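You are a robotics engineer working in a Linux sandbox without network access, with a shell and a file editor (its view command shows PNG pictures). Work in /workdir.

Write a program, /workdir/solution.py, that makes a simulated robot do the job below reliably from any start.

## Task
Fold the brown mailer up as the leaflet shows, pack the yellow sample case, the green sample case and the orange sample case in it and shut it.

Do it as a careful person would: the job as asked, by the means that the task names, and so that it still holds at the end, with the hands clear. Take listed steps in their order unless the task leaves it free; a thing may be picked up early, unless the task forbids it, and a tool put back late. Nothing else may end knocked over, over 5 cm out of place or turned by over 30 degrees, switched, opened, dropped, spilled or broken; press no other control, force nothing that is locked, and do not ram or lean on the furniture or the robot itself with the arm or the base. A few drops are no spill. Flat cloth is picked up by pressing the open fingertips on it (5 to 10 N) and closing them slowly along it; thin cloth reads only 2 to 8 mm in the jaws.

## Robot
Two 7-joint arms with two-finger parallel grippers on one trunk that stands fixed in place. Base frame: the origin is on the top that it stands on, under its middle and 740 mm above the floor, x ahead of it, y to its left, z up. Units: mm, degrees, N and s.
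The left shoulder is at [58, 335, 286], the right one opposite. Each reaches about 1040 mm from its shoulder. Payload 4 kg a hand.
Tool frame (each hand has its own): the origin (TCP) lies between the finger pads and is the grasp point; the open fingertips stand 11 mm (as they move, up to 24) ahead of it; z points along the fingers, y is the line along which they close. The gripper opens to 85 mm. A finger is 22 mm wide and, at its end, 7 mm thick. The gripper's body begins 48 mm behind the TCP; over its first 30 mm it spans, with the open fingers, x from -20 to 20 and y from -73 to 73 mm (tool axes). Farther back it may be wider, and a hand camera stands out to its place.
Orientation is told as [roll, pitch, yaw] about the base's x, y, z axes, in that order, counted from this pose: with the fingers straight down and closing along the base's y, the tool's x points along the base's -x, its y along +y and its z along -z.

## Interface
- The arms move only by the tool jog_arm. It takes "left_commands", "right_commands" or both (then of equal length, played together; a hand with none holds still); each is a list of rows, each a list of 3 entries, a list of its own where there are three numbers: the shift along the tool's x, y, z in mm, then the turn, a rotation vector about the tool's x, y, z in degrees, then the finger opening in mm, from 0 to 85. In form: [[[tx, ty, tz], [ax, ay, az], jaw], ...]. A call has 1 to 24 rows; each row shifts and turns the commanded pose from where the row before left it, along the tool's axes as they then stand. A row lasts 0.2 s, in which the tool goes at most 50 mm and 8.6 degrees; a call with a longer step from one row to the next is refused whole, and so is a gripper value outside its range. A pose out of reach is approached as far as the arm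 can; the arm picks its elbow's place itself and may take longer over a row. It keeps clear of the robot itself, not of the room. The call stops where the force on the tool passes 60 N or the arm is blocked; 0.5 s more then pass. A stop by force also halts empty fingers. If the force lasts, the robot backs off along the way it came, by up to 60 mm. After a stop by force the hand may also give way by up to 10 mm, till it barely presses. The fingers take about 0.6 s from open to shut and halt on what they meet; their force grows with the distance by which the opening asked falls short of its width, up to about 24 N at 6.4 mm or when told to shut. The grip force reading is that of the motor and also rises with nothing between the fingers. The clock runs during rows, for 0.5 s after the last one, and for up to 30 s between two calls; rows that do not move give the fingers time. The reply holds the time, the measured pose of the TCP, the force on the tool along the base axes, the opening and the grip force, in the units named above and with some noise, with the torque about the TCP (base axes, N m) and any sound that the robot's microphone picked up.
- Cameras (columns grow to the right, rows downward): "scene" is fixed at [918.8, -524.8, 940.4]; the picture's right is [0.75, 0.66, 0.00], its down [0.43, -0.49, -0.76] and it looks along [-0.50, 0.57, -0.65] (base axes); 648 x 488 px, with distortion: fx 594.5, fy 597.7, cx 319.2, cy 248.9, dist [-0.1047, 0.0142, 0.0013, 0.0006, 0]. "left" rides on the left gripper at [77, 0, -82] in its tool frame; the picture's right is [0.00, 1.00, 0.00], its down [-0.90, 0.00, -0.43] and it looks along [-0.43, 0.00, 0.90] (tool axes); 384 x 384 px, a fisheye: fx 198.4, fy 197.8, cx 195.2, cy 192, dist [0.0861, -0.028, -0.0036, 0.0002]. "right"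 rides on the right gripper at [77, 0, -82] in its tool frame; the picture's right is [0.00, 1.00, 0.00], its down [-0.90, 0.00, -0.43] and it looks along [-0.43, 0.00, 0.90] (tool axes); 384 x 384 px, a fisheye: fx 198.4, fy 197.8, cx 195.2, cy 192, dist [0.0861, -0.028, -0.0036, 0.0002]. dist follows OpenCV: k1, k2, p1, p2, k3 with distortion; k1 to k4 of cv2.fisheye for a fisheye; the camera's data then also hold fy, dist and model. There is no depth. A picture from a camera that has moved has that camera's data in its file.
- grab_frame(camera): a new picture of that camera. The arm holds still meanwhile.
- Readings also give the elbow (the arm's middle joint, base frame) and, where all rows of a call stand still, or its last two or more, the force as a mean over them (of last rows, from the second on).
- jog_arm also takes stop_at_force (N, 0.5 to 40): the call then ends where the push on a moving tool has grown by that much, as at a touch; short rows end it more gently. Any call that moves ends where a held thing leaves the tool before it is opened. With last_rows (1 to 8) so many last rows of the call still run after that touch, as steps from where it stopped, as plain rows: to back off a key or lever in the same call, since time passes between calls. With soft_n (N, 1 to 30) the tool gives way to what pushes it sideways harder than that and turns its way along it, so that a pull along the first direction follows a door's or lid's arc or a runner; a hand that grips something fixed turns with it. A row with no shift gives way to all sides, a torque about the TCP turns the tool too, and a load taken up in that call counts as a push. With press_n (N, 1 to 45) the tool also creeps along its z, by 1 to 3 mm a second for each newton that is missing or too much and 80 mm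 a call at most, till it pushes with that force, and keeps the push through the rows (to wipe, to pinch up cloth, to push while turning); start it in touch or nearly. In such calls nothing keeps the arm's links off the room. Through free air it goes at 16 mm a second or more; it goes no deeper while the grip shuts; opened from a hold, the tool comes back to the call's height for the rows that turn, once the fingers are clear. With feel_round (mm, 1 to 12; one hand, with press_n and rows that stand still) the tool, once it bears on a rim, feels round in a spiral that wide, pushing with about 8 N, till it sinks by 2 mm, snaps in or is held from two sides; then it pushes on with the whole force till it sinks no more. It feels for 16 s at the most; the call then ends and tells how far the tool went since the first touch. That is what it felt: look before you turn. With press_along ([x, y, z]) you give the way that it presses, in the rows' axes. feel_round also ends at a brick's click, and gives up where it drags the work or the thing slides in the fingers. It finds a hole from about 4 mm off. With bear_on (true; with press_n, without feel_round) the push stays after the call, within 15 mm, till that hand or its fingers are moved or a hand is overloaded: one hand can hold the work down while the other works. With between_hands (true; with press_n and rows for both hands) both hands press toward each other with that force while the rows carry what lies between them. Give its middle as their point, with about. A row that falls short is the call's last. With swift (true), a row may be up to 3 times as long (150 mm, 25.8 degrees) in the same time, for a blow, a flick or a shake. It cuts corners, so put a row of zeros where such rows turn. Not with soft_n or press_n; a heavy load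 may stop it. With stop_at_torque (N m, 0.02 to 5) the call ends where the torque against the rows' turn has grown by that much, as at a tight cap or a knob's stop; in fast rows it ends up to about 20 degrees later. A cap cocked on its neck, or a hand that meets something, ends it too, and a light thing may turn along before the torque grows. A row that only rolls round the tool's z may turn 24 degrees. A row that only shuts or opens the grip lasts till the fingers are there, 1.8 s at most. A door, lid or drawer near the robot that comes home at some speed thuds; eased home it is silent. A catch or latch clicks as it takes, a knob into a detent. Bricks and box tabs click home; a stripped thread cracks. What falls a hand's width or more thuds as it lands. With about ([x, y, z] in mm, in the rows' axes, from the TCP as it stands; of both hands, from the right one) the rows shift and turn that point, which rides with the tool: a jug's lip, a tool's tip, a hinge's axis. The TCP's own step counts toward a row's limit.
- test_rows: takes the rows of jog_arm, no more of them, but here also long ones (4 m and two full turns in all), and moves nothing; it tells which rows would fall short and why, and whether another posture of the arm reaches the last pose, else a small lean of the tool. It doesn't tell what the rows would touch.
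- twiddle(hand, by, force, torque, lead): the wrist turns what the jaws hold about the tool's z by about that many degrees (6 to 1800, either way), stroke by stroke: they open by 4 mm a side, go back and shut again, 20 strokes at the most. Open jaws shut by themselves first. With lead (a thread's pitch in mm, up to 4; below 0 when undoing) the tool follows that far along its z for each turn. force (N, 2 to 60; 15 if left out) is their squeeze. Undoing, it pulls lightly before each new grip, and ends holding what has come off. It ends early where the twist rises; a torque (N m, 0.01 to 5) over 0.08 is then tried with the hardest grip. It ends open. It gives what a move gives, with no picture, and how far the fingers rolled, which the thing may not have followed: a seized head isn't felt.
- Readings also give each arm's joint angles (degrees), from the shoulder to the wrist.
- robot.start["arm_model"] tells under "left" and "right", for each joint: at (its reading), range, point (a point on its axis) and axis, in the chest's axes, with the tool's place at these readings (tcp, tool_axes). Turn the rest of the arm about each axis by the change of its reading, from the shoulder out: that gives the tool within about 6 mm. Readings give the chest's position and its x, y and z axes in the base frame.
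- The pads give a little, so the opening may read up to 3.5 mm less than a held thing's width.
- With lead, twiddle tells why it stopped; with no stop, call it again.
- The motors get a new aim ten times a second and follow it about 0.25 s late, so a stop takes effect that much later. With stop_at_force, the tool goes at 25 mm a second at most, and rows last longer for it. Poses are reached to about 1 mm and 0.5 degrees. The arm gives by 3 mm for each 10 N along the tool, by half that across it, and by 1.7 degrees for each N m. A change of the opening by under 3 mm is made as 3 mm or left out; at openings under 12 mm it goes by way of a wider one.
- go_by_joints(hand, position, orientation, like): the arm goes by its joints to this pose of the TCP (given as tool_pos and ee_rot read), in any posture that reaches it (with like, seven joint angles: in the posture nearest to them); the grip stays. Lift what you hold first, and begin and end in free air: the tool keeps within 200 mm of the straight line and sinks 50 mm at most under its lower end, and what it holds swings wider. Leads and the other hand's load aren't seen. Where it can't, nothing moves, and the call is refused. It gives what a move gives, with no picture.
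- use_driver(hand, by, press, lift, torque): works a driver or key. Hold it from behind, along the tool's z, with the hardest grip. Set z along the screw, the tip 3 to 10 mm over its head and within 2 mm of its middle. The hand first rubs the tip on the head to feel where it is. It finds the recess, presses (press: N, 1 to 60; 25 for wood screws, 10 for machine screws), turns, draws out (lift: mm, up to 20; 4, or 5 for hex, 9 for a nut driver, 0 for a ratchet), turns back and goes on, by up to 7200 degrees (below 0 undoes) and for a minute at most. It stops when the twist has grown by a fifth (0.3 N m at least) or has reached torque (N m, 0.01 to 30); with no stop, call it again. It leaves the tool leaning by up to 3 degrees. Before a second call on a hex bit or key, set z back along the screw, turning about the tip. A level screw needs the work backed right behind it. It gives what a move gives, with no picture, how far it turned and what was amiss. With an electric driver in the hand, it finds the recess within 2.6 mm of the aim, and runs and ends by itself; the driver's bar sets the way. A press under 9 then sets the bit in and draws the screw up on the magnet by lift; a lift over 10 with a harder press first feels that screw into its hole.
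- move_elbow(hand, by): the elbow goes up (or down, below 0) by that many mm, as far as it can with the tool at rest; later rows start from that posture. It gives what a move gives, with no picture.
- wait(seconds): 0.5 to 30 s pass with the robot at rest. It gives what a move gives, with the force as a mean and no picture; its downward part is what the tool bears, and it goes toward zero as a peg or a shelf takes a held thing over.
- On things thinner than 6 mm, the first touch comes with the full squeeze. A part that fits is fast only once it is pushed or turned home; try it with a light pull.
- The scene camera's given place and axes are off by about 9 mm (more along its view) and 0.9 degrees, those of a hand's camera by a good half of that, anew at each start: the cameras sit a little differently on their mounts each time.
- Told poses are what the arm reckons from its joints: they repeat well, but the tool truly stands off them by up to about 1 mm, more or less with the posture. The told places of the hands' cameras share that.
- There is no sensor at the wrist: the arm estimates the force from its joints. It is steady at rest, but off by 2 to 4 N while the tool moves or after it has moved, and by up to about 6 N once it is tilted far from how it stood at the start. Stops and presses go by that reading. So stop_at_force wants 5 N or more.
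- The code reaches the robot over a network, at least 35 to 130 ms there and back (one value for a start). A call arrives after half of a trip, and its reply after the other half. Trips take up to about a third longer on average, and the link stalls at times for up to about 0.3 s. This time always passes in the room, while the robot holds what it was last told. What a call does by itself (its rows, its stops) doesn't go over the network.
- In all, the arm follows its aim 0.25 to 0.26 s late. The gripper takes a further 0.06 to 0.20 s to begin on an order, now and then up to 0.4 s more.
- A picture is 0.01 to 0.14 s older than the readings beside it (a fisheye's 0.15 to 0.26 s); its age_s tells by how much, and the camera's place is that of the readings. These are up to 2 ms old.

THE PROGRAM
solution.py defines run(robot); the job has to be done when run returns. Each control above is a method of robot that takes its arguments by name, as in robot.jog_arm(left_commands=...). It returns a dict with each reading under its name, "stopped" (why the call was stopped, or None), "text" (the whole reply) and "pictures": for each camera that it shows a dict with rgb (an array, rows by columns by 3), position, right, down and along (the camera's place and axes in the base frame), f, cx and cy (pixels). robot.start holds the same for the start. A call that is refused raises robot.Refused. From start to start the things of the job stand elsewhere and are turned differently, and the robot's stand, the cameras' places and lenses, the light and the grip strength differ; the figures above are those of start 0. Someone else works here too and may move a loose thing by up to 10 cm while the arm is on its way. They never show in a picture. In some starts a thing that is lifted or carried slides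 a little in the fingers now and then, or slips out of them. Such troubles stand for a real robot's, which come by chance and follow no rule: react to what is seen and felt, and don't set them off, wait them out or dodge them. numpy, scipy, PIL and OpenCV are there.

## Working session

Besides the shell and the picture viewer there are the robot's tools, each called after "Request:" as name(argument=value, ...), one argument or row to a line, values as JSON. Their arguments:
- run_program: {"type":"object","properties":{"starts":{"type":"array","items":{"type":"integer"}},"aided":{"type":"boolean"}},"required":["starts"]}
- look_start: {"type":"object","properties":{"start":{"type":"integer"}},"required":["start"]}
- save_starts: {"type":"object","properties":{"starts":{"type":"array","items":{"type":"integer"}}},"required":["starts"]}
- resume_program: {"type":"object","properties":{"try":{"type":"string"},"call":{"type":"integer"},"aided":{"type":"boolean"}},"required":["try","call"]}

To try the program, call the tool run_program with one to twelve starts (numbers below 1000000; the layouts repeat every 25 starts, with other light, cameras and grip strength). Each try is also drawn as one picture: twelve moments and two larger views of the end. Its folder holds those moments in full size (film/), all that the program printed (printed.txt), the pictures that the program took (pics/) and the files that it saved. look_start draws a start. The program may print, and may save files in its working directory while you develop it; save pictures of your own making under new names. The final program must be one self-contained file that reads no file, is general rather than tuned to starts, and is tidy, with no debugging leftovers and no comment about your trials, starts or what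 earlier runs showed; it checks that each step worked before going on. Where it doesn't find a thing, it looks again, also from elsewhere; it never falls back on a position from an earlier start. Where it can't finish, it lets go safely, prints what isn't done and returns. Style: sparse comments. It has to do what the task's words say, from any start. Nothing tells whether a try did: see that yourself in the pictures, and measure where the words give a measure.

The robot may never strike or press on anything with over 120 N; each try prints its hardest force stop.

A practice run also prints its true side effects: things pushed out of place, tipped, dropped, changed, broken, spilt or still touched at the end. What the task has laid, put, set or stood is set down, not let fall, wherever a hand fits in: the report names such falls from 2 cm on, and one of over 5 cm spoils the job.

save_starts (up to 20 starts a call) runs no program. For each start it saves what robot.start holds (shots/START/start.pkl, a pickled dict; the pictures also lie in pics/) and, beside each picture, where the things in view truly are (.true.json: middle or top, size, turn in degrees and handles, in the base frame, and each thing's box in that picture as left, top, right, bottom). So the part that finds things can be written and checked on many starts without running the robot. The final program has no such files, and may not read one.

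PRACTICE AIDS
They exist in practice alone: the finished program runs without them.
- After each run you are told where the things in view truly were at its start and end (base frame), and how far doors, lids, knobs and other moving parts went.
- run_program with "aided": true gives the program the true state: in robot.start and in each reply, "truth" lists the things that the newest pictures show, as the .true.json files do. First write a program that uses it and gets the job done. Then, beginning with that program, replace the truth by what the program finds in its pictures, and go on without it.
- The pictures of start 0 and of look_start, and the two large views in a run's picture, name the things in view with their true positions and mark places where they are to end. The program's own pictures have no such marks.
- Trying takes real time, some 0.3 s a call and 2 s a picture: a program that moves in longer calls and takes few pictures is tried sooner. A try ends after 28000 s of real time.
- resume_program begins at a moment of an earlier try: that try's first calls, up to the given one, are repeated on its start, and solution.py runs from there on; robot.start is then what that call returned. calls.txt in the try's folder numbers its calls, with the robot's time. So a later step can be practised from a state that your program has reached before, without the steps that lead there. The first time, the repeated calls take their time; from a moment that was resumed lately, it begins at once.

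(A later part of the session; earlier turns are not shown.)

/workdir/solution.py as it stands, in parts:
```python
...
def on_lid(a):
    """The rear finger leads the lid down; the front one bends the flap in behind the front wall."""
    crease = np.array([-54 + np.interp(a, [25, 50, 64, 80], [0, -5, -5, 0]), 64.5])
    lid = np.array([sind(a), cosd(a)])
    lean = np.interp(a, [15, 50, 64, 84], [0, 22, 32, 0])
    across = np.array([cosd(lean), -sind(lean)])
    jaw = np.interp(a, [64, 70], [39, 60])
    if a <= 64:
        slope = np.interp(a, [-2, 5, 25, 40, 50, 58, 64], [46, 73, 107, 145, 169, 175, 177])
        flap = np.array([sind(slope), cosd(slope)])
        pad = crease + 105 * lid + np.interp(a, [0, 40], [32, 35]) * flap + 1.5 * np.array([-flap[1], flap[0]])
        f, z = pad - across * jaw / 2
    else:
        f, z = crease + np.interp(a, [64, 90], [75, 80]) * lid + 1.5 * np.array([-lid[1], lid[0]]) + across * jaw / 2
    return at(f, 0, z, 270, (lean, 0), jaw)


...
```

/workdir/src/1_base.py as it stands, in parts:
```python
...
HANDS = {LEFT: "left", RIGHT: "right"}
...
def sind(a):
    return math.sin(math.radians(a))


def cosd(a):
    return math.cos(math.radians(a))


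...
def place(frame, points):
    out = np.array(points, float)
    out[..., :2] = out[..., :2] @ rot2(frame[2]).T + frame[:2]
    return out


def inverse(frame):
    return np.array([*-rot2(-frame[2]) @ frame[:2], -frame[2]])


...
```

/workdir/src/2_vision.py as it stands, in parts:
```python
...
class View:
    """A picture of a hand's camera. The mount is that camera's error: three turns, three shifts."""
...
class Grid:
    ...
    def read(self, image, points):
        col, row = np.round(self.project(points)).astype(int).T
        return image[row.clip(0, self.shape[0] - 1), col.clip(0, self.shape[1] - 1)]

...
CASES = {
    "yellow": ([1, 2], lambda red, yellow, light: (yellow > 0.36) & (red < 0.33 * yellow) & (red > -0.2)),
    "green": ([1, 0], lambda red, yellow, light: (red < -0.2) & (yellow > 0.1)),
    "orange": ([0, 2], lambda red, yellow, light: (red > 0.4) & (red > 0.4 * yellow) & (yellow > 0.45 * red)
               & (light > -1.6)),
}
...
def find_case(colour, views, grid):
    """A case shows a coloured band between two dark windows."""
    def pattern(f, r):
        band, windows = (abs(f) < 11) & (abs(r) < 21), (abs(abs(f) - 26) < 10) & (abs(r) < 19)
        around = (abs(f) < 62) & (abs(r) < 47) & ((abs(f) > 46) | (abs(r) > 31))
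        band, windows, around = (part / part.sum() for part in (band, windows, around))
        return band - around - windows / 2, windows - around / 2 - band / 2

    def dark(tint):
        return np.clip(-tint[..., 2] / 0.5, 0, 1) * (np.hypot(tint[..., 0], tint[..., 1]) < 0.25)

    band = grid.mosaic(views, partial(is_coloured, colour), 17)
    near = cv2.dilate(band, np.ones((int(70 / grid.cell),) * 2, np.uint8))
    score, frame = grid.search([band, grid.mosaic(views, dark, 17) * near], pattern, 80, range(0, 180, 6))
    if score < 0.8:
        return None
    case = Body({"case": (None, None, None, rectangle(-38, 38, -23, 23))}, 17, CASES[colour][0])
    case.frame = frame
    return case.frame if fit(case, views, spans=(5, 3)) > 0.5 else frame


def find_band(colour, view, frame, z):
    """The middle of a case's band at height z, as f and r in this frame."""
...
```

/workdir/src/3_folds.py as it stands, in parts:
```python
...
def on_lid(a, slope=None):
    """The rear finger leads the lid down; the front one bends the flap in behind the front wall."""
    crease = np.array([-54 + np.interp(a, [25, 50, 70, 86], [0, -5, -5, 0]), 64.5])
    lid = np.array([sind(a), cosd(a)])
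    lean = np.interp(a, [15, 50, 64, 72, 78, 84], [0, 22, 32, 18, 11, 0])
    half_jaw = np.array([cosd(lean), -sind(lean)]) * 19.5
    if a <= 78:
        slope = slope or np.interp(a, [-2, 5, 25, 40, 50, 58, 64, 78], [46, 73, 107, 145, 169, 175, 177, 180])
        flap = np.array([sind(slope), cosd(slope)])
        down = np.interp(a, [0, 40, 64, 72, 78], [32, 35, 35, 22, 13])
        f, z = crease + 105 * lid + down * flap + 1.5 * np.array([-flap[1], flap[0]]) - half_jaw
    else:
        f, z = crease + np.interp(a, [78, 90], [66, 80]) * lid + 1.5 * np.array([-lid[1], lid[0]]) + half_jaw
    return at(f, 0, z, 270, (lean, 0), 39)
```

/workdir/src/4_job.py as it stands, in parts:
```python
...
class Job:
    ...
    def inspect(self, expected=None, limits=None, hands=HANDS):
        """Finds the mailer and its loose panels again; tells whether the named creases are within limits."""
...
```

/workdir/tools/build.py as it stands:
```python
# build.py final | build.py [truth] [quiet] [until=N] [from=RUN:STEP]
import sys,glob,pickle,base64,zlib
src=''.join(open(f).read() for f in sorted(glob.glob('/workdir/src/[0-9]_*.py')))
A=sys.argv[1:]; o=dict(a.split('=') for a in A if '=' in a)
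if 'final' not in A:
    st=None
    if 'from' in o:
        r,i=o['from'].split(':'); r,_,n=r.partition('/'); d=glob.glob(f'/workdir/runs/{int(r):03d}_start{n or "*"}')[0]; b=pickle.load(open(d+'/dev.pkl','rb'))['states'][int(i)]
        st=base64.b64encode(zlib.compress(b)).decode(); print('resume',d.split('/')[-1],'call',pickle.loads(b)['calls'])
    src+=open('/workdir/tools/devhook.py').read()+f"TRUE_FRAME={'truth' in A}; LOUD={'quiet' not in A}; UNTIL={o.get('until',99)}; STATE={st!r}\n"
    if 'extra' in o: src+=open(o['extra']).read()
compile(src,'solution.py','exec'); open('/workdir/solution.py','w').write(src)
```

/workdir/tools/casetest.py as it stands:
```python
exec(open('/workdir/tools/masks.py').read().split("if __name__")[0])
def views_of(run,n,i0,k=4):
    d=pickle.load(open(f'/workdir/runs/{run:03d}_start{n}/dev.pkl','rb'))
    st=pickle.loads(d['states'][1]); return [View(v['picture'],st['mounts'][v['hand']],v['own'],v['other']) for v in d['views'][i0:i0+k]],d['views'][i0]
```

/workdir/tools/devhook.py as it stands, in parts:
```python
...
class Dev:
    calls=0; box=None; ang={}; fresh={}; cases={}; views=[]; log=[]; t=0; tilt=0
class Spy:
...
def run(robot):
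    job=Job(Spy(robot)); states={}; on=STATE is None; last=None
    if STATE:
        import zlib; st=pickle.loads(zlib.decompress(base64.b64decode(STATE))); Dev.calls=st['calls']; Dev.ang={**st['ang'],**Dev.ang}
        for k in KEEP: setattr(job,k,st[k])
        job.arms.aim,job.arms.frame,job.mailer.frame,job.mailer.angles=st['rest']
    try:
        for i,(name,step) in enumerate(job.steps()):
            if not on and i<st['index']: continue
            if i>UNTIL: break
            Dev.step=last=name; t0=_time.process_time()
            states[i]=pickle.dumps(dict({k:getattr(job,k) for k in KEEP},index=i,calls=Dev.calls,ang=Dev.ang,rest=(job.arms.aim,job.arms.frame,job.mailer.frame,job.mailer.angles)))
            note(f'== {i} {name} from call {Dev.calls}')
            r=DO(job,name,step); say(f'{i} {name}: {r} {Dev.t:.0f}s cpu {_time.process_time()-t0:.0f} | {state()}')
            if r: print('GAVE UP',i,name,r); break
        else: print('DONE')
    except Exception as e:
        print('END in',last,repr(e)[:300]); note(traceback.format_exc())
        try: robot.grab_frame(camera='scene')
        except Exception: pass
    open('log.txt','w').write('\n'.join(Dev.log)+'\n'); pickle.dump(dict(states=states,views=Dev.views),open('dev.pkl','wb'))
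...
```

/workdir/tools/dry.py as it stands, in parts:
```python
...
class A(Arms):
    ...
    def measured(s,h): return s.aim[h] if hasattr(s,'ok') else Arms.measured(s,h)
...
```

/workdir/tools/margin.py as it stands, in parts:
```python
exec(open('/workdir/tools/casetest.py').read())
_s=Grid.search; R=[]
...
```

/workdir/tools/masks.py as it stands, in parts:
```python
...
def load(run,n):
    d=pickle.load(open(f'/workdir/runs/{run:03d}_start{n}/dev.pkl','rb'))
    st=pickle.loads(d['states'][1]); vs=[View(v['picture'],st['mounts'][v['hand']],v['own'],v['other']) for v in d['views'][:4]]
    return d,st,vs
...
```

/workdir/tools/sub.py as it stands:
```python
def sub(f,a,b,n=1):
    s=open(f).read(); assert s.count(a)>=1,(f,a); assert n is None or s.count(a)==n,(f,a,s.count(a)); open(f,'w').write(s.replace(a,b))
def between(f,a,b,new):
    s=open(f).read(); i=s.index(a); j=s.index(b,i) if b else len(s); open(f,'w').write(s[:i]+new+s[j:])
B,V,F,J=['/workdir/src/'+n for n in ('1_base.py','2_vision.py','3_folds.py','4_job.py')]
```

```bash
cd /workdir; sed -i 's/    if score < 0.8:/    if score < 1.1:/' src/2_vision.py; python3 - <<'E'
exec(open('/workdir/tools/sub.py').read())
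sub('tools/devhook.py',"    try:\n        for i,(name","    if 'PATCH' in globals(): PATCH(job)\n    try:\n        for i,(name")
open('tools/x_retuck.py','w').write('''
def PATCH(job):
    job.arms.aim={h:job.arms.measured(h) for h in HANDS}; job.mailer.frame=job.mailer.frame+[13,0,0]; job.inspect({'lid':48,'flap':53})
''')
exec(open('/workdir/tools/casetest.py').read())
E={c:[] for c in CASES}; miss=0; false=0
for p in sorted(glob.glob('/workdir/runs/04[89]_start*/dev.pkl')):
    d=pickle.load(open(p,'rb')); st=pickle.loads(d['states'][1])
    for v in d['views']:
        if v['step'].startswith(('pack','close')) and abs(v['own'][2]-130)<.1:
            w=View(v['picture'],st['mounts'][v['hand']],v['own'],v['other']); fr=v['guess'][0]
            for c in CASES:
                t=place(inverse(fr),v['cases'][c][:2]); inside=(np.abs(t)<[54,92]).all(); r=find_band(c,w,fr,20)
                if inside and r is None: miss+=1
                elif inside: E[c].append(np.abs(r-t))
                elif r is not None: false+=1
print('miss',miss,'false',false); [print(c,len(e),np.percentile(e,[50,90,100],axis=0).round(1).tolist()) for c,e in E.items()]
E
python3 tools/build.py quiet from=49/69:18
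```

```text
miss 0 false 0
yellow 106 [[0.6, 1.2], [1.7, 2.9], [3.7, 4.9]]
green 73 [[0.8, 0.8], [1.8, 2.5], [2.5, 3.3]]
orange 41 [[1.3, 0.7], [2.3, 1.9], [3.1, 2.7]]
resume 049_start69 call 323
```

Request:
resume_program(
  try="049_start69",
  call=323,
  aided=true,
)

```text
start 69: the program ran to its end; ended at 764 s after 21 calls; force stops 0; side effects: none; picture: runs/050_start69/film.png
truly, at the start (base frame, mm): brown mailer middle [190.0, 36.0, 2.0], turned 89.0 degrees; yellow sample case middle [181.0, -294.0, 9.0], turned 15.0 degrees; brown mailer inside top [186.0, 36.0, 3.0], turned 89.0 degrees; green sample case middle [68.0, -193.0, 9.0], turned -164.0 degrees; orange sample case middle [191.0, 365.0, 9.0], turned 26.0 degrees; brown mailer left front ear middle [272.0, -85.0, 2.0], turned to -0.0 degrees (shut 90.0, open 0.0); brown mailer right front ear middle [277.0, 153.0, 2.0], turned to -0.0 degrees (shut 90.0, open 0.0); brown mailer left inner wall middle [187.0, -163.0, 2.0], turned to 0.0 degrees (shut 90.0, open 0.0); brown mailer left wall top middle [187.0, -129.0, 2.0], turned to 0.0 degrees (shut 90.0, open 0.0); brown mailer front wall middle [276.0, 34.0, 2.0], turned to 0.0 degrees (shut 90.0, open 0.0); brown mailer left outer wall middle [188.0, -94.0, 2.0], turned to -0.0 degrees (shut 90.0, open 0.0); brown mailer right wall top middle [193.0, 201.0, 2.0], turned to 0.0 degrees (shut 90.0, open 0.0); brown mailer right outer wall middle [193.0, 166.0, 2.0], turned to -0.0 degrees (shut 90.0, open 0.0); brown mailer right inner wall middle [194.0, 235.0, 2.0], turned to 0.0 degrees (shut 90.0, open 0.0); red cord reel middle [260.0, -425.0, 15.0], turned 90.0 degrees; brown mailer left back ear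 middle [104.0, -81.0, 2.0], turned to 0.0 degrees (shut 90.0, open 0.0)
truly, at the end (base frame, mm): brown mailer left wall top middle [342.0, -8.0, 65.0], turned to 81.5 degrees (shut 90.0, open 0.0); brown mailer right wall top middle [335.0, 182.0, 65.0], turned to 84.3 degrees (shut 90.0, open 0.0); brown mailer left lid wing middle [341.0, 0.0, 40.0], turned to 90.8 degrees (shut 90.0, open 0.0); brown mailer left outer wall middle [342.0, -11.0, 33.0], turned to 89.6 degrees (shut 90.0, open 0.0); brown mailer right lid wing middle [334.0, 173.0, 40.0], turned to 93.5 degrees (shut 90.0, open 0.0); brown mailer right outer wall middle [335.0, 186.0, 33.0], turned to 89.6 degrees (shut 90.0, open 0.0); brown mailer left inner wall middle [342.0, -4.0, 35.0], turned to 97.8 degrees (shut 90.0, open 0.0); brown mailer right inner wall middle [335.0, 178.0, 34.0], turned to 95.0 degrees (shut 90.0, open 0.0); brown mailer lid middle [338.0, 87.0, 63.0], turned to 90.4 degrees (shut 90.0, open 0.0); brown mailer back wall middle [285.0, 85.0, 33.0], turned to 91.1 degrees (shut 90.0, open 0.0); brown mailer tuck flap middle [390.0, 89.0, 34.0], turned to 89.3 degrees (shut 90.0, open 0.0); brown mailer front wall middle [393.0, 89.0, 33.0], turned to 89.2 degrees (shut 90.0, open 0.0); red cord reel middle [260.0, -425.0, 15.0], turned 90.0 degrees; rod knob middle [150.0, -430.0, 11.0], turned -90.0 degrees
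truly, parts that move: brown mailer left front ear turns from 90 (shut) to 0 (open) degrees: -0 at the start, -14.9 to 159.3 on the way, 89.5 at the end; brown mailer right front ear turns from 90 (shut) to 0 (open) degrees: -0 at the start, -14.9 to 154.5 on the way, 89.5 at the end; brown mailer left inner wall turns from 90 (shut) to 0 (open) degrees: 0 at the start, -0.1 to 109.8 on the way, 97.8 at the end; brown mailer left wall top turns from 90 (shut) to 0 (open) degrees: 0 at the start, -0.4 to 98.6 on the way, 81.5 at the end; brown mailer front wall turns from 90 (shut) to 0 (open) degrees: 0 at the start, 0 to 142.1 on the way, 89.2 at the end; brown mailer left outer wall turns from 90 (shut) to 0 (open) degrees: -0 at the start, -0 to 90.4 on the way, 89.6 at the end; brown mailer right wall top turns from 90 (shut) to 0 (open) degrees: 0 at the start, 0 to 98.5 on the way, 84.3 at the end; brown mailer right outer wall turns from 90 (shut) to 0 (open) degrees: -0 at the start, -4.4 to 90.1 on the way, 89.6 at the end
DONE
```

```bash
cd /workdir; cat > tools/lg <<'E'
#!/bin/bash
# lg RUN_startN 'from pattern' [lines]
sed -n "/$2/,\$p" /workdir/runs/$1/log.txt | grep -v -E "^  File|^    |None stops so far|^Traceback|^$" | sed -E 's/ (be|fe|i|o|t)[+-]=[-0-9]+//g' | cut -c1-150 | head -${3:-30}
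E
chmod +x tools/lg; tools/lg 050_start69 '== 18' 18; python3 tools/build.py quiet from=49/62:18 extra=tools/x_retuck.py
```

```text
== 18 tuck the flap in from call 323
324 703s r(359 -112 265) F(0 0 -2) g0  | 329 87 2 t0 T=50 w+=94 w-=91
325 711s r(222 -48 224) F(1 0 -1) g0  | 329 87 2 t0 B=89 T=50 w+=94 w-=91
326 713s r(230 82 68) F(-0 1 -1) g60  | 329 87 2 t0 B=89 T=50 w+=94 w-=91
327 715s r(256 83 69) F(-1 1 -2) g60  | 331 87 3 t0 B=90 T=50 w+=94 w-=91
328 720s l(274 84 257) F(-2 2 -0) g39  | 331 87 3 t0 B=90 T=50 w+=94 w-=91
329 725s l(352 87 137) F(2 1 5) g39  | 328 86 3 t0 B=91 F=90 L=45 T=110 w+=94 w-=91
330 728s l(363 88 102) F(-0 3 5) g39  | 328 86 3 t0 B=91 F=90 L=73 T=102 w+=94 w-=91
331 731s l(374 89 91) F(-4 1 1) g39  | 339 87 2 t0 B=91 F=89 L=87 T=93 w+=94 w-=91
332 735s l(350 287 254) F(-2 0 -2) g39  | 339 87 2 t0 B=91 L=87 w+=94 w-=91
333 737s r(222 -49 219) F(1 1 -2) g60  | 339 87 2 t0 B=91 L=87 w+=94 w-=91
334 738s r(221 -48 304) F(-1 0 -1) g0  | 339 87 2 t0 L=87 T=93 w+=94 w-=91
335 746s r(348 -130 304) F(0 1 -2) g0  | 339 87 2 t0 L=87 T=93 w+=94 w-=91
336 750s l(270 292 254) F(-1 1 0) g0 r(289 -124 253) F(1 -1 -2) g0  | 339 87 2 t0 w+=94 w-=91
  fit v0 q=0.91 err 1.0 0.4 0.5 t0 L=85/87 T=98/93
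18 tuck the flap in: None 750s cpu 2 | 339 87 2 t0 w+=94 w-=91
== 19 press the lid shut from call 338
339 756s l(374 88 126) F(-3 2 -0) g0  | 339 87 2 t0 B=91 F=89 L=87 T=93 w+=94 w-=91
resume 049_start62 call 344
```

Request:
resume_program(
  try="049_start62",
  call=362,
  aided=true,
)

```text
start 62: the program crashed; ended at 808 s after 2 calls; force stops 0; side effects: none; picture: runs/051_start62/film.png
truly, at the start (base frame, mm): brown mailer middle [235.0, 12.0, 2.0], turned 65.0 degrees; yellow sample case middle [246.0, -252.0, 9.0], turned 54.0 degrees; brown mailer inside top [232.0, 14.0, 3.0], turned 65.0 degrees; green sample case middle [23.0, -168.0, 9.0], turned -62.0 degrees; orange sample case middle [179.0, 393.0, 9.0], turned 128.0 degrees; brown mailer right inner wall middle [320.0, 192.0, 2.0], turned to 0.0 degrees (shut 90.0, open 0.0); brown mailer right front ear middle [362.0, 84.0, 2.0], turned to -0.0 degrees (shut 90.0, open 0.0); brown mailer right wall top middle [305.0, 161.0, 2.0], turned to 0.0 degrees (shut 90.0, open 0.0); brown mailer right outer wall middle [290.0, 130.0, 2.0], turned to -0.0 degrees (shut 90.0, open 0.0); brown mailer right back ear middle [210.0, 155.0, 2.0], turned to 0.0 degrees (shut 90.0, open 0.0); brown mailer front wall middle [312.0, -24.0, 2.0], turned to 0.0 degrees (shut 90.0, open 0.0); red cord reel middle [260.0, -375.0, 15.0], turned 90.0 degrees; brown mailer left front ear middle [261.0, -131.0, 2.0], turned to -0.0 degrees (shut 90.0, open 0.0); brown mailer right lid wing middle [129.0, 184.0, 2.0], turned to 0.0 degrees (shut 90.0, open 0.0); brown mailer back wall middle [158.0, 48.0, 2.0], turned to -0.0 degrees (shut 90.0, open 0.0)
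truly, at the end (base frame, mm): brown mailer middle [339.0, 91.0, 2.0], turned 88.0 degrees; yellow sample case middle [332.0, 134.0, 12.0], turned 1.0 degrees; green sample case middle [331.0, 36.0, 12.0], turned -179.0 degrees; orange sample case middle [328.0, 85.0, 12.0], turned 1.0 degrees; brown mailer right lid wing middle [344.0, 175.0, 84.0], turned to 95.6 degrees (shut 90.0, open 0.0); brown mailer left lid wing middle [338.0, 4.0, 84.0], turned to 90.6 degrees (shut 90.0, open 0.0); brown mailer right wall top middle [343.0, 186.0, 65.0], turned to 90.7 degrees (shut 90.0, open 0.0); brown mailer left wall top middle [336.0, -5.0, 65.0], turned to 84.0 degrees (shut 90.0, open 0.0); brown mailer right outer wall middle [343.0, 189.0, 33.0], turned to 89.6 degrees (shut 90.0, open 0.0); brown mailer left outer wall middle [336.0, -8.0, 33.0], turned to 89.6 degrees (shut 90.0, open 0.0); brown mailer lid middle [325.0, 91.0, 100.0], turned to 45.7 degrees (shut 90.0, open 0.0); brown mailer tuck flap middle [391.0, 89.0, 131.0], turned to 53.1 degrees (shut 90.0, open 0.0); brown mailer front wall middle [393.0, 89.0, 33.0], turned to 90.4 degrees (shut 90.0, open 0.0); red cord reel middle [260.0, -375.0, 15.0], turned 90.0 degrees; rod knob middle [150.0, -380.0, 11.0], turned -90.0 degrees; blue cord reel middle [230.0, -475.0, 15.0], turned 90.0 degrees
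truly, parts that move: brown mailer right inner wall turns from 90 (shut) to 0 (open) degrees: 0 at the start, 0 to 109.2 on the way, 88.6 at the end; brown mailer right front ear turns from 90 (shut) to 0 (open) degrees: -0 at the start, -16.5 to 153.2 on the way, 89.5 at the end; brown mailer right wall top turns from 90 (shut) to 0 (open) degrees: 0 at the start, 0 to 98.8 on the way, 90.7 at the end; brown mailer right outer wall turns from 90 (shut) to 0 (open) degrees: -0 at the start, -0 to 90.4 on the way, 89.6 at the end; brown mailer right back ear turns from 90 (shut) to 0 (open) degrees: 0 at the start, -69.3 to 171.8 on the way, 89.5 at the end; brown mailer front wall turns from 90 (shut) to 0 (open) degrees: 0 at the start, 0 to 142.5 on the way, 90.4 at the end; brown mailer left front ear turns from 90 (shut) to 0 (open) degrees: -0 at the start, -16.5 to 161.4 on the way, 89.5 at the end; brown mailer right lid wing turns from 90 (shut) to 0 (open) degrees: 0 at the start, 0 to 164.3 on the way, 95.6 at the end
Traceback (most recent call last):
  File "solution.py", line 1414, in run
    if 'PATCH' in globals(): PATCH(job)
                             ~~~~~^^^^^
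  File "solution.py", line 1440, in PATCH
    job.arms.aim={h:job.arms.measured(h) for h in HANDS}; job.mailer.frame=job.mailer.frame+[13,0,0]; job.inspect({'lid':48,'flap':53})
                                                                                                      ~~~~~~~~~~~^^^^^^^^^^^^^^^^^^^^^^
  File "solution.py", line 730, in inspect
    views = self.views_from({hand: [at(40, hand * 200, 200, lean=(5, hand * 20)),
  File "solution.py", line 700, in views_from
    return [self.view(hand) for hand in ways]
            ~~~~~~~~~^^^^^^
  File "solution.py", line 1385, in view
    Dev.views.append(dict(picture=v.picture,hand=h,own=s.arms.aim[h],other=s.arms.aim[-h],box=Dev.box,ang=dict(Dev.ang),cases=dict(Dev.cases),step=Dev.step,call=Dev.calls,guess=(s.mailer.frame.copy(),dict(s.mailer.angles)),mount=s.mounts[h].copy())); return v
                                                                                                                                                   ^^^^^^^^
AttributeError: type object 'Dev' has no attribute 'step'
```

```bash
cd /workdir; python3 - <<'E'
exec(open('/workdir/tools/sub.py').read())
sub('tools/devhook.py',"    calls=0; box","    step=''; calls=0; box")
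sub(F,"np.interp(a, [25, 50, 70, 86], [0, -5, -5, 0])","np.interp(a, [25, 50, 70, 86], [0, -5, -5, -2])")
sub(F,"    half_jaw = np.array([cosd(lean), -sind(lean)]) * 19.5\n","    jaw = np.interp(a, [78, 82], [39, 55])\n    half_jaw = np.array([cosd(lean), -sind(lean)]) * jaw / 2\n")
sub(F,"crease + np.interp(a, [78, 90], [66, 80]) * lid","crease + 67 * lid")
sub(F,"270, (lean, 0), 39)","270, (lean, 0), jaw)")
E
python3 tools/build.py quiet from=49/62:18 extra=tools/x_retuck.py
```

```text
resume 049_start62 call 344
```

Request:
resume_program(
  try="049_start62",
  call=362,
  aided=true,
)

```text
start 62: the program ran to its end; ended at 869 s after 24 calls; force stops 0; side effects: none; picture: runs/052_start62/film.png
truly, at the start (base frame, mm): brown mailer middle [235.0, 12.0, 2.0], turned 65.0 degrees; yellow sample case middle [246.0, -252.0, 9.0], turned 54.0 degrees; brown mailer inside top [232.0, 14.0, 3.0], turned 65.0 degrees; green sample case middle [23.0, -168.0, 9.0], turned -62.0 degrees; orange sample case middle [179.0, 393.0, 9.0], turned 128.0 degrees; brown mailer right inner wall middle [320.0, 192.0, 2.0], turned to 0.0 degrees (shut 90.0, open 0.0); brown mailer right front ear middle [362.0, 84.0, 2.0], turned to -0.0 degrees (shut 90.0, open 0.0); brown mailer right wall top middle [305.0, 161.0, 2.0], turned to 0.0 degrees (shut 90.0, open 0.0); brown mailer right outer wall middle [290.0, 130.0, 2.0], turned to -0.0 degrees (shut 90.0, open 0.0); brown mailer right back ear middle [210.0, 155.0, 2.0], turned to 0.0 degrees (shut 90.0, open 0.0); brown mailer front wall middle [312.0, -24.0, 2.0], turned to 0.0 degrees (shut 90.0, open 0.0); red cord reel middle [260.0, -375.0, 15.0], turned 90.0 degrees; brown mailer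 left front ear middle [261.0, -131.0, 2.0], turned to -0.0 degrees (shut 90.0, open 0.0); brown mailer right lid wing middle [129.0, 184.0, 2.0], turned to 0.0 degrees (shut 90.0, open 0.0); brown mailer back wall middle [158.0, 48.0, 2.0], turned to -0.0 degrees (shut 90.0, open 0.0)
truly, at the end (base frame, mm): brown mailer right wall top middle [348.0, 185.0, 65.0], turned to 90.7 degrees (shut 90.0, open 0.0); brown mailer left wall top middle [342.0, -5.0, 65.0], turned to 84.1 degrees (shut 90.0, open 0.0); brown mailer right outer wall middle [349.0, 188.0, 33.0], turned to 89.6 degrees (shut 90.0, open 0.0); brown mailer right lid wing middle [347.0, 174.0, 39.0], turned to 95.5 degrees (shut 90.0, open 0.0); brown mailer left outer wall middle [342.0, -9.0, 33.0], turned to 89.6 degrees (shut 90.0, open 0.0); brown mailer left lid wing middle [341.0, 3.0, 39.0], turned to 90.6 degrees (shut 90.0, open 0.0); brown mailer right inner wall middle [348.0, 181.0, 33.0], turned to 88.7 degrees (shut 90.0, open 0.0); brown mailer left inner wall middle [342.0, -2.0, 34.0], turned to 95.3 degrees (shut 90.0, open 0.0); brown mailer lid middle [345.0, 90.0, 62.0], turned to 91.3 degrees (shut 90.0, open 0.0); brown mailer back wall middle [292.0, 92.0, 33.0], turned to 91.2 degrees (shut 90.0, open 0.0); brown mailer front wall middle [399.0, 88.0, 33.0], turned to 89.2 degrees (shut 90.0, open 0.0); red cord reel middle [260.0, -375.0, 15.0], turned 90.0 degrees; rod knob middle [150.0, -380.0, 11.0], turned -90.0 degrees; blue cord reel middle [230.0, -475.0, 15.0], turned 90.0 degrees
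truly, parts that move: brown mailer right inner wall turns from 90 (shut) to 0 (open) degrees: 0 at the start, 0 to 88.7 on the way, 88.7 at the end; brown mailer right front ear turns from 90 (shut) to 0 (open) degrees: -0 at the start, -0 to -0 on the way, -0 at the end; brown mailer right wall top turns from 90 (shut) to 0 (open) degrees: 0 at the start, 0 to 90.7 on the way, 90.7 at the end; brown mailer right outer wall turns from 90 (shut) to 0 (open) degrees: -0 at the start, -0 to 89.6 on the way, 89.6 at the end; brown mailer right back ear turns from 90 (shut) to 0 (open) degrees: 0 at the start, 0 to 0 on the way, 0 at the end; brown mailer front wall turns from 90 (shut) to 0 (open) degrees: 0 at the start, 0 to 90.4 on the way, 89.2 at the end; brown mailer left front ear turns from 90 (shut) to 0 (open) degrees: -0 at the start, -0 to -0 on the way, -0 at the end; brown mailer right lid wing turns from 90 (shut) to 0 (open) degrees: 0 at the start, 0 to 95.6 on the way, 95.5 at the end
DONE
```

```bash
cd /workdir; tools/lg 052_start62 '== 18' 22
```

```text
== 18 tuck the flap in from call 347
348 811s r(356 -113 264) F(3 0 3) g0  | 339 91 -2 t0 F=90 L=46 T=53 w+=96 w-=91
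349 819s r(222 -39 224) F(-1 2 1) g0  | 339 91 -2 t0 F=90 L=46 T=53 w+=96 w-=91
350 821s r(241 91 68) F(2 1 -1) g60  | 339 91 -2 t0 F=90 L=46 T=53 w+=96 w-=91
351 823s r(267 90 68) F(0 2 0) g60  | 340 91 -2 t0 F=90 L=46 T=53 w+=96 w-=91
352 827s l(380 87 221) F(-1 -1 0) g39  | 340 91 -2 t0 F=90 L=46 T=53 w+=96 w-=91
353 832s l(372 87 112) F(3 -0 2) g39  | 339 91 -2 t0 F=90 L=61 T=118 w+=96 w-=91
354 835s l(374 87 100) F(1 -0 2) g39  | 339 91 -2 t0 F=90 L=75 T=102 w+=96 w-=91
355 837s l(380 87 87) F(-2 -1 3) g55  | 345 90 -2 t0 F=89 L=88 T=92 w+=96 w-=91
356 840s l(376 287 250) F(-1 -0 1) g55  | 345 90 -2 t0 F=89 L=88 T=92 w+=96 w-=91
357 843s r(224 -38 218) F(-1 -0 2) g60  | 345 90 -2 t0 F=89 L=88 T=92 w+=96 w-=91
358 844s r(222 -39 303) F(-0 -1 2) g0  | 345 90 -2 t0 F=89 L=88 T=92 w+=96 w-=91
359 852s r(347 -130 304) F(1 1 1) g0  | 345 90 -2 t0 F=89 L=88 T=92 w+=96 w-=91
360 856s l(297 298 253) F(-0 -3 -0) g0 r(284 -118 252) F(0 -1 0) g0  | 345 90 -2 t0 F=89 L=88 T=92 w+=96 w-=91
  fit v2 q=0.87 err 0.4 -2.8 -0.0 t0 L=86/88 T=98/92
18 tuck the flap in: None 856s cpu 2 | 345 90 -2 t0 B=91 F=89 L=88 T=92 w+=96 w-=91
== 19 press the lid shut from call 362
363 861s l(379 86 124) F(-1 -0 -0) g0  | 345 90 -2 t0 B=91 F=89 L=88 T=92 w+=96 w-=91
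364 865s l(379 86 87) F(-1 -1 1) g0  | 345 90 -2 t0 B=91 F=89 L=91 T=88 w+=96 w-=91
365 866s l(379 87 175) F(-1 -1 -0) g0  | 345 90 -2 t0 B=91 F=89 L=91 T=88 w+=96 w-=91
366 869s l(302 297 252) F(-0 -1 1) g0 r(287 -119 252) F(3 1 0) g0  | 345 90 -2 t0 B=91 F=89 L=91 T=88 w+=96 w-=91
  fit v4 q=0.94 err 0.4 -2.8 0.1 t0 L=86/91 T=98/88
```

```bash
cd /workdir; python3 tools/dry.py | grep ROW; python3 tools/build.py quiet; rm -rf src_bak048; cp -r src src_bak053
```

```text
(no output)
```

Request:
run_program(
  starts=[65,63,68,73,60,66,72,52,54,59,61,57],
  aided=true,
)

```text
start 65: the program ran to its end; ended at 199 s after 93 calls; force stops 0; side effects: none; picture: runs/053_start65/film.png
truly, at the start (base frame, mm): brown mailer middle [222.0, 9.0, 2.0], turned 64.0 degrees; yellow sample case middle [282.0, -253.0, 9.0], turned -178.0 degrees; brown mailer inside top [218.0, 11.0, 3.0], turned 64.0 degrees; green sample case middle [17.0, -118.0, 9.0], turned -20.0 degrees; orange sample case middle [240.0, 292.0, 9.0], turned -107.0 degrees; brown mailer right front ear middle [349.0, 79.0, 2.0], turned to -0.0 degrees (shut 90.0, open 0.0); brown mailer right inner wall middle [309.0, 188.0, 2.0], turned to 0.0 degrees (shut 90.0, open 0.0); brown mailer right wall top middle [294.0, 157.0, 2.0], turned to 0.0 degrees (shut 90.0, open 0.0); brown mailer right outer wall middle [279.0, 126.0, 2.0], turned to -0.0 degrees (shut 90.0, open 0.0); brown mailer left front ear middle [245.0, -134.0, 2.0], turned to -0.0 degrees (shut 90.0, open 0.0); brown mailer front wall middle [298.0, -28.0, 2.0], turned to 0.0 degrees (shut 90.0, open 0.0); brown mailer right back ear middle [198.0, 153.0, 2.0], turned to 0.0 degrees (shut 90.0,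 open 0.0); brown mailer left outer wall middle [165.0, -108.0, 2.0], turned to -0.0 degrees (shut 90.0, open 0.0); brown mailer left wall top middle [149.0, -139.0, 2.0], turned to 0.0 degrees (shut 90.0, open 0.0); red cord reel middle [260.0, -425.0, 15.0], turned 90.0 degrees; brown mailer left inner wall middle [134.0, -170.0, 2.0], turned to 0.0 degrees (shut 90.0, open 0.0)
truly, at the end (base frame, mm): brown mailer middle [329.0, 91.0, 2.0], turned 90.0 degrees; yellow sample case middle [282.0, -253.0, 9.0], turned -178.0 degrees; brown mailer inside top [325.0, 91.0, 3.0], turned 90.0 degrees; green sample case middle [17.0, -118.0, 9.0], turned -20.0 degrees; orange sample case middle [320.0, 370.0, 9.0], turned 178.0 degrees; brown mailer right front ear middle [387.0, 210.0, 31.0], turned to -0.8 degrees (shut 90.0, open 0.0); brown mailer left front ear middle [388.0, -28.0, 31.0], turned to -0.8 degrees (shut 90.0, open 0.0); brown mailer right inner wall middle [329.0, 290.0, 2.0], turned to -0.0 degrees (shut 90.0, open 0.0); brown mailer left inner wall middle [329.0, -108.0, 2.0], turned to -0.1 degrees (shut 90.0, open 0.0); brown mailer right lid wing middle [184.0, 201.0, 73.0], turned to 0.1 degrees (shut 90.0, open 0.0); brown mailer left lid wing middle [184.0, -19.0, 73.0], turned to 0.1 degrees (shut 90.0, open 0.0); brown mailer right wall top middle [329.0, 256.0, 2.0], turned to 1.0 degrees (shut 90.0, open 0.0); brown mailer left wall top middle [329.0, -74.0, 2.0], turned to 0.8 degrees (shut 90.0, open 0.0); brown mailer right outer wall middle [329.0, 221.0, 2.0], turned to 0.1 degrees (shut 90.0, open 0.0); brown mailer right back ear middle [251.0, 210.0, 20.0], turned to 0.1 degrees (shut 90.0, open 0.0); brown mailer left outer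 wall middle [329.0, -39.0, 2.0], turned to 0.0 degrees (shut 90.0, open 0.0)
truly, parts that move: brown mailer right front ear turns from 90 (shut) to 0 (open) degrees: -0 at the start, -13.7 to 0.1 on the way, -0.8 at the end; brown mailer right inner wall turns from 90 (shut) to 0 (open) degrees: 0 at the start, 0 to 0 on the way, -0 at the end; brown mailer right wall top turns from 90 (shut) to 0 (open) degrees: 0 at the start, 0 to 1 on the way, 1 at the end; brown mailer right outer wall turns from 90 (shut) to 0 (open) degrees: -0 at the start, -0 to 0.5 on the way, 0.1 at the end; brown mailer left front ear turns from 90 (shut) to 0 (open) degrees: -0 at the start, -13.7 to 0.1 on the way, -0.8 at the end; brown mailer front wall turns from 90 (shut) to 0 (open) degrees: 0 at the start, 0 to 141.5 on the way, 81.8 at the end; brown mailer right back ear turns from 90 (shut) to 0 (open) degrees: 0 at the start, 0 to 0.1 on the way, 0.1 at the end; brown mailer left outer wall turns from 90 (shut) to 0 (open) degrees: -0 at the start, -0 to 0.5 on the way, 0 at the end
  ! fold the front wall call 77: TypeError("can't multiply sequence by non-int of type 'numpy.bool'")
GAVE UP 4 fold the front wall can't multiply sequence by non-int of type 'numpy.bool'

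start 63: the program ran to its end; ended at 182 s after 86 calls; force stops 0; side effects: none; picture: runs/053_start63/film.png
truly, at the start (base frame, mm): brown mailer middle [194.0, 11.0, 2.0], turned 102.0 degrees; yellow sample case middle [323.0, -291.0, 9.0], turned 141.0 degrees; brown mailer inside top [190.0, 11.0, 3.0], turned 102.0 degrees; green sample case middle [181.0, -290.0, 9.0], turned -118.0 degrees; orange sample case middle [326.0, 311.0, 9.0], turned -48.0 degrees; red cord reel middle [260.0, -425.0, 15.0], turned 90.0 degrees; brown mailer front wall middle [277.0, 30.0, 2.0], turned to 0.0 degrees (shut 90.0, open 0.0); brown mailer right front ear middle [250.0, 145.0, 2.0], turned to -0.0 degrees (shut 90.0, open 0.0); brown mailer left front ear middle [301.0, -87.0, 2.0], turned to -0.0 degrees (shut 90.0, open 0.0); brown mailer left inner wall middle [236.0, -183.0, 2.0], turned to 0.0 degrees (shut 90.0, open 0.0); blue cord reel middle [230.0, -525.0, 15.0], turned 90.0 degrees; brown mailer left wall top middle [229.0, -150.0, 2.0], turned to 0.0 degrees (shut 90.0, open 0.0); rod knob middle [150.0, -430.0, 11.0], turned -90.0 degrees; brown mailer right outer wall middle [166.0, 138.0, 2.0], turned to -0.0 degrees (shut 90.0, open 0.0); brown mailer left outer wall middle [221.0, -116.0, 2.0], turned to -0.0 degrees (shut 90.0, open 0.0); brown mailer right wall top middle [158.0, 173.0, 2.0], turned to 0.0 degrees (shut 90.0, open 0.0)
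truly, at the end (base frame, mm): brown mailer middle [327.0, 91.0, 2.0], turned 91.0 degrees; yellow sample case middle [323.0, -291.0, 9.0], turned 141.0 degrees; brown mailer inside top [323.0, 91.0, 3.0], turned 91.0 degrees; green sample case middle [181.0, -290.0, 9.0], turned -118.0 degrees; orange sample case middle [342.0, 370.0, 9.0], turned -4.0 degrees; brown mailer right front ear middle [383.0, 211.0, 31.0], turned to -0.8 degrees (shut 90.0, open 0.0); brown mailer left front ear middle [388.0, -26.0, 31.0], turned to -0.8 degrees (shut 90.0, open 0.0); brown mailer left lid wing middle [184.0, -22.0, 73.0], turned to 0.1 degrees (shut 90.0, open 0.0); brown mailer left inner wall middle [331.0, -108.0, 2.0], turned to -0.0 degrees (shut 90.0, open 0.0); brown mailer right inner wall middle [323.0, 290.0, 2.0], turned to -0.0 degrees (shut 90.0, open 0.0); brown mailer right lid wing middle [180.0, 198.0, 73.0], turned to 0.1 degrees (shut 90.0, open 0.0); brown mailer right wall top middle [323.0, 256.0, 2.0], turned to 0.9 degrees (shut 90.0, open 0.0); brown mailer left wall top middle [331.0, -74.0, 2.0], turned to 0.8 degrees (shut 90.0, open 0.0); brown mailer left back ear middle [252.0, -29.0, 20.0], turned to 0.1 degrees (shut 90.0, open 0.0); brown mailer right outer wall middle [324.0, 221.0, 2.0], turned to 0.0 degrees (shut 90.0, open 0.0); brown mailer left outer wall middle [330.0, -39.0, 2.0], turned to 0.0 degrees (shut 90.0, open 0.0)
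truly, parts that move: brown mailer front wall turns from 90 (shut) to 0 (open) degrees: 0 at the start, 0 to 141.9 on the way, 81.9 at the end; brown mailer right front ear turns from 90 (shut) to 0 (open) degrees: -0 at the start, -14.5 to 0.2 on the way, -0.8 at the end; brown mailer left front ear turns from 90 (shut) to 0 (open) degrees: -0 at the start, -14.5 to 0.1 on the way, -0.8 at the end; brown mailer left inner wall turns from 90 (shut) to 0 (open) degrees: 0 at the start, 0 to 0 on the way, -0 at the end; brown mailer left wall top turns from 90 (shut) to 0 (open) degrees: 0 at the start, 0 to 0.9 on the way, 0.8 at the end; brown mailer right outer wall turns from 90 (shut) to 0 (open) degrees: -0 at the start, -0.1 to 0.2 on the way, 0 at the end; brown mailer left outer wall turns from 90 (shut) to 0 (open) degrees: -0 at the start, -0 to 0.3 on the way, 0 at the end; brown mailer right wall top turns from 90 (shut) to 0 (open) degrees: 0 at the start, 0 to 1.1 on the way, 0.9 at the end
  ! fold the front wall call 70: TypeError("can't multiply sequence by non-int of type 'numpy.bool'")
GAVE UP 4 fold the front wall can't multiply sequence by non-int of type 'numpy.bool'

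start 68: the program ran to its end; ended at 175 s after 79 calls; force stops 0; side effects: none; picture: runs/053_start68/film.png
truly, at the start (base frame, mm): brown mailer middle [260.0, 45.0, 2.0], turned 92.0 degrees; yellow sample case middle [319.0, -342.0, 9.0], turned -31.0 degrees; brown mailer inside top [256.0, 45.0, 3.0], turned 92.0 degrees; green sample case middle [45.0, -206.0, 9.0], turned 39.0 degrees; orange sample case middle [326.0, 329.0, 9.0], turned -90.0 degrees; brown mailer right front ear middle [340.0, 167.0, 2.0], turned to -0.0 degrees (shut 90.0, open 0.0); brown mailer front wall middle [345.0, 48.0, 2.0], turned to 0.0 degrees (shut 90.0, open 0.0); brown mailer right outer wall middle [255.0, 175.0, 2.0], turned to -0.0 degrees (shut 90.0, open 0.0); brown mailer right wall top middle [254.0, 209.0, 2.0], turned to 0.0 degrees (shut 90.0, open 0.0); brown mailer right inner wall middle [253.0, 244.0, 2.0], turned to 0.0 degrees (shut 90.0, open 0.0); brown mailer left front ear middle [349.0, -71.0, 2.0], turned to -0.0 degrees (shut 90.0, open 0.0); brown mailer right back ear middle [172.0, 160.0, 2.0], turned to 0.0 degrees (shut 90.0, open 0.0); brown mailer back wall middle [175.0, 41.0, 2.0], turned to -0.0 degrees (shut 90.0, open 0.0); brown mailer left outer wall middle [265.0, -85.0, 2.0], turned to -0.0 degrees (shut 90.0, open 0.0); brown mailer left inner wall middle [268.0, -154.0, 2.0], turned to 0.0 degrees (shut 90.0, open 0.0); red cord reel middle [260.0, -425.0, 15.0], turned 90.0 degrees
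truly, at the end (base frame, mm): brown mailer middle [326.0, 89.0, 2.0], turned 91.0 degrees; yellow sample case middle [319.0, -342.0, 9.0], turned -31.0 degrees; brown mailer inside top [322.0, 89.0, 3.0], turned 91.0 degrees; green sample case middle [45.0, -206.0, 9.0], turned 39.0 degrees; orange sample case middle [339.0, 370.0, 9.0], turned -180.0 degrees; brown mailer right front ear middle [382.0, 209.0, 31.0], turned to -1.0 degrees (shut 90.0, open 0.0); brown mailer left front ear middle [387.0, -28.0, 31.0], turned to -1.0 degrees (shut 90.0, open 0.0); brown mailer left lid wing middle [183.0, -24.0, 73.0], turned to 0.1 degrees (shut 90.0, open 0.0); brown mailer left inner wall middle [330.0, -110.0, 2.0], turned to -0.0 degrees (shut 90.0, open 0.0); brown mailer right inner wall middle [321.0, 288.0, 2.0], turned to -0.0 degrees (shut 90.0, open 0.0); brown mailer left wall top middle [329.0, -76.0, 2.0], turned to 0.6 degrees (shut 90.0, open 0.0); brown mailer right lid wing middle [178.0, 196.0, 73.0], turned to 0.1 degrees (shut 90.0, open 0.0); brown mailer right wall top middle [322.0, 254.0, 2.0], turned to 0.9 degrees (shut 90.0, open 0.0); brown mailer left outer wall middle [328.0, -41.0, 2.0], turned to 0.1 degrees (shut 90.0, open 0.0); brown mailer left back ear middle [251.0, -31.0, 20.0], turned to 0.1 degrees (shut 90.0, open 0.0); brown mailer right outer wall middle [323.0, 219.0, 2.0], turned to 0.0 degrees (shut 90.0, open 0.0)
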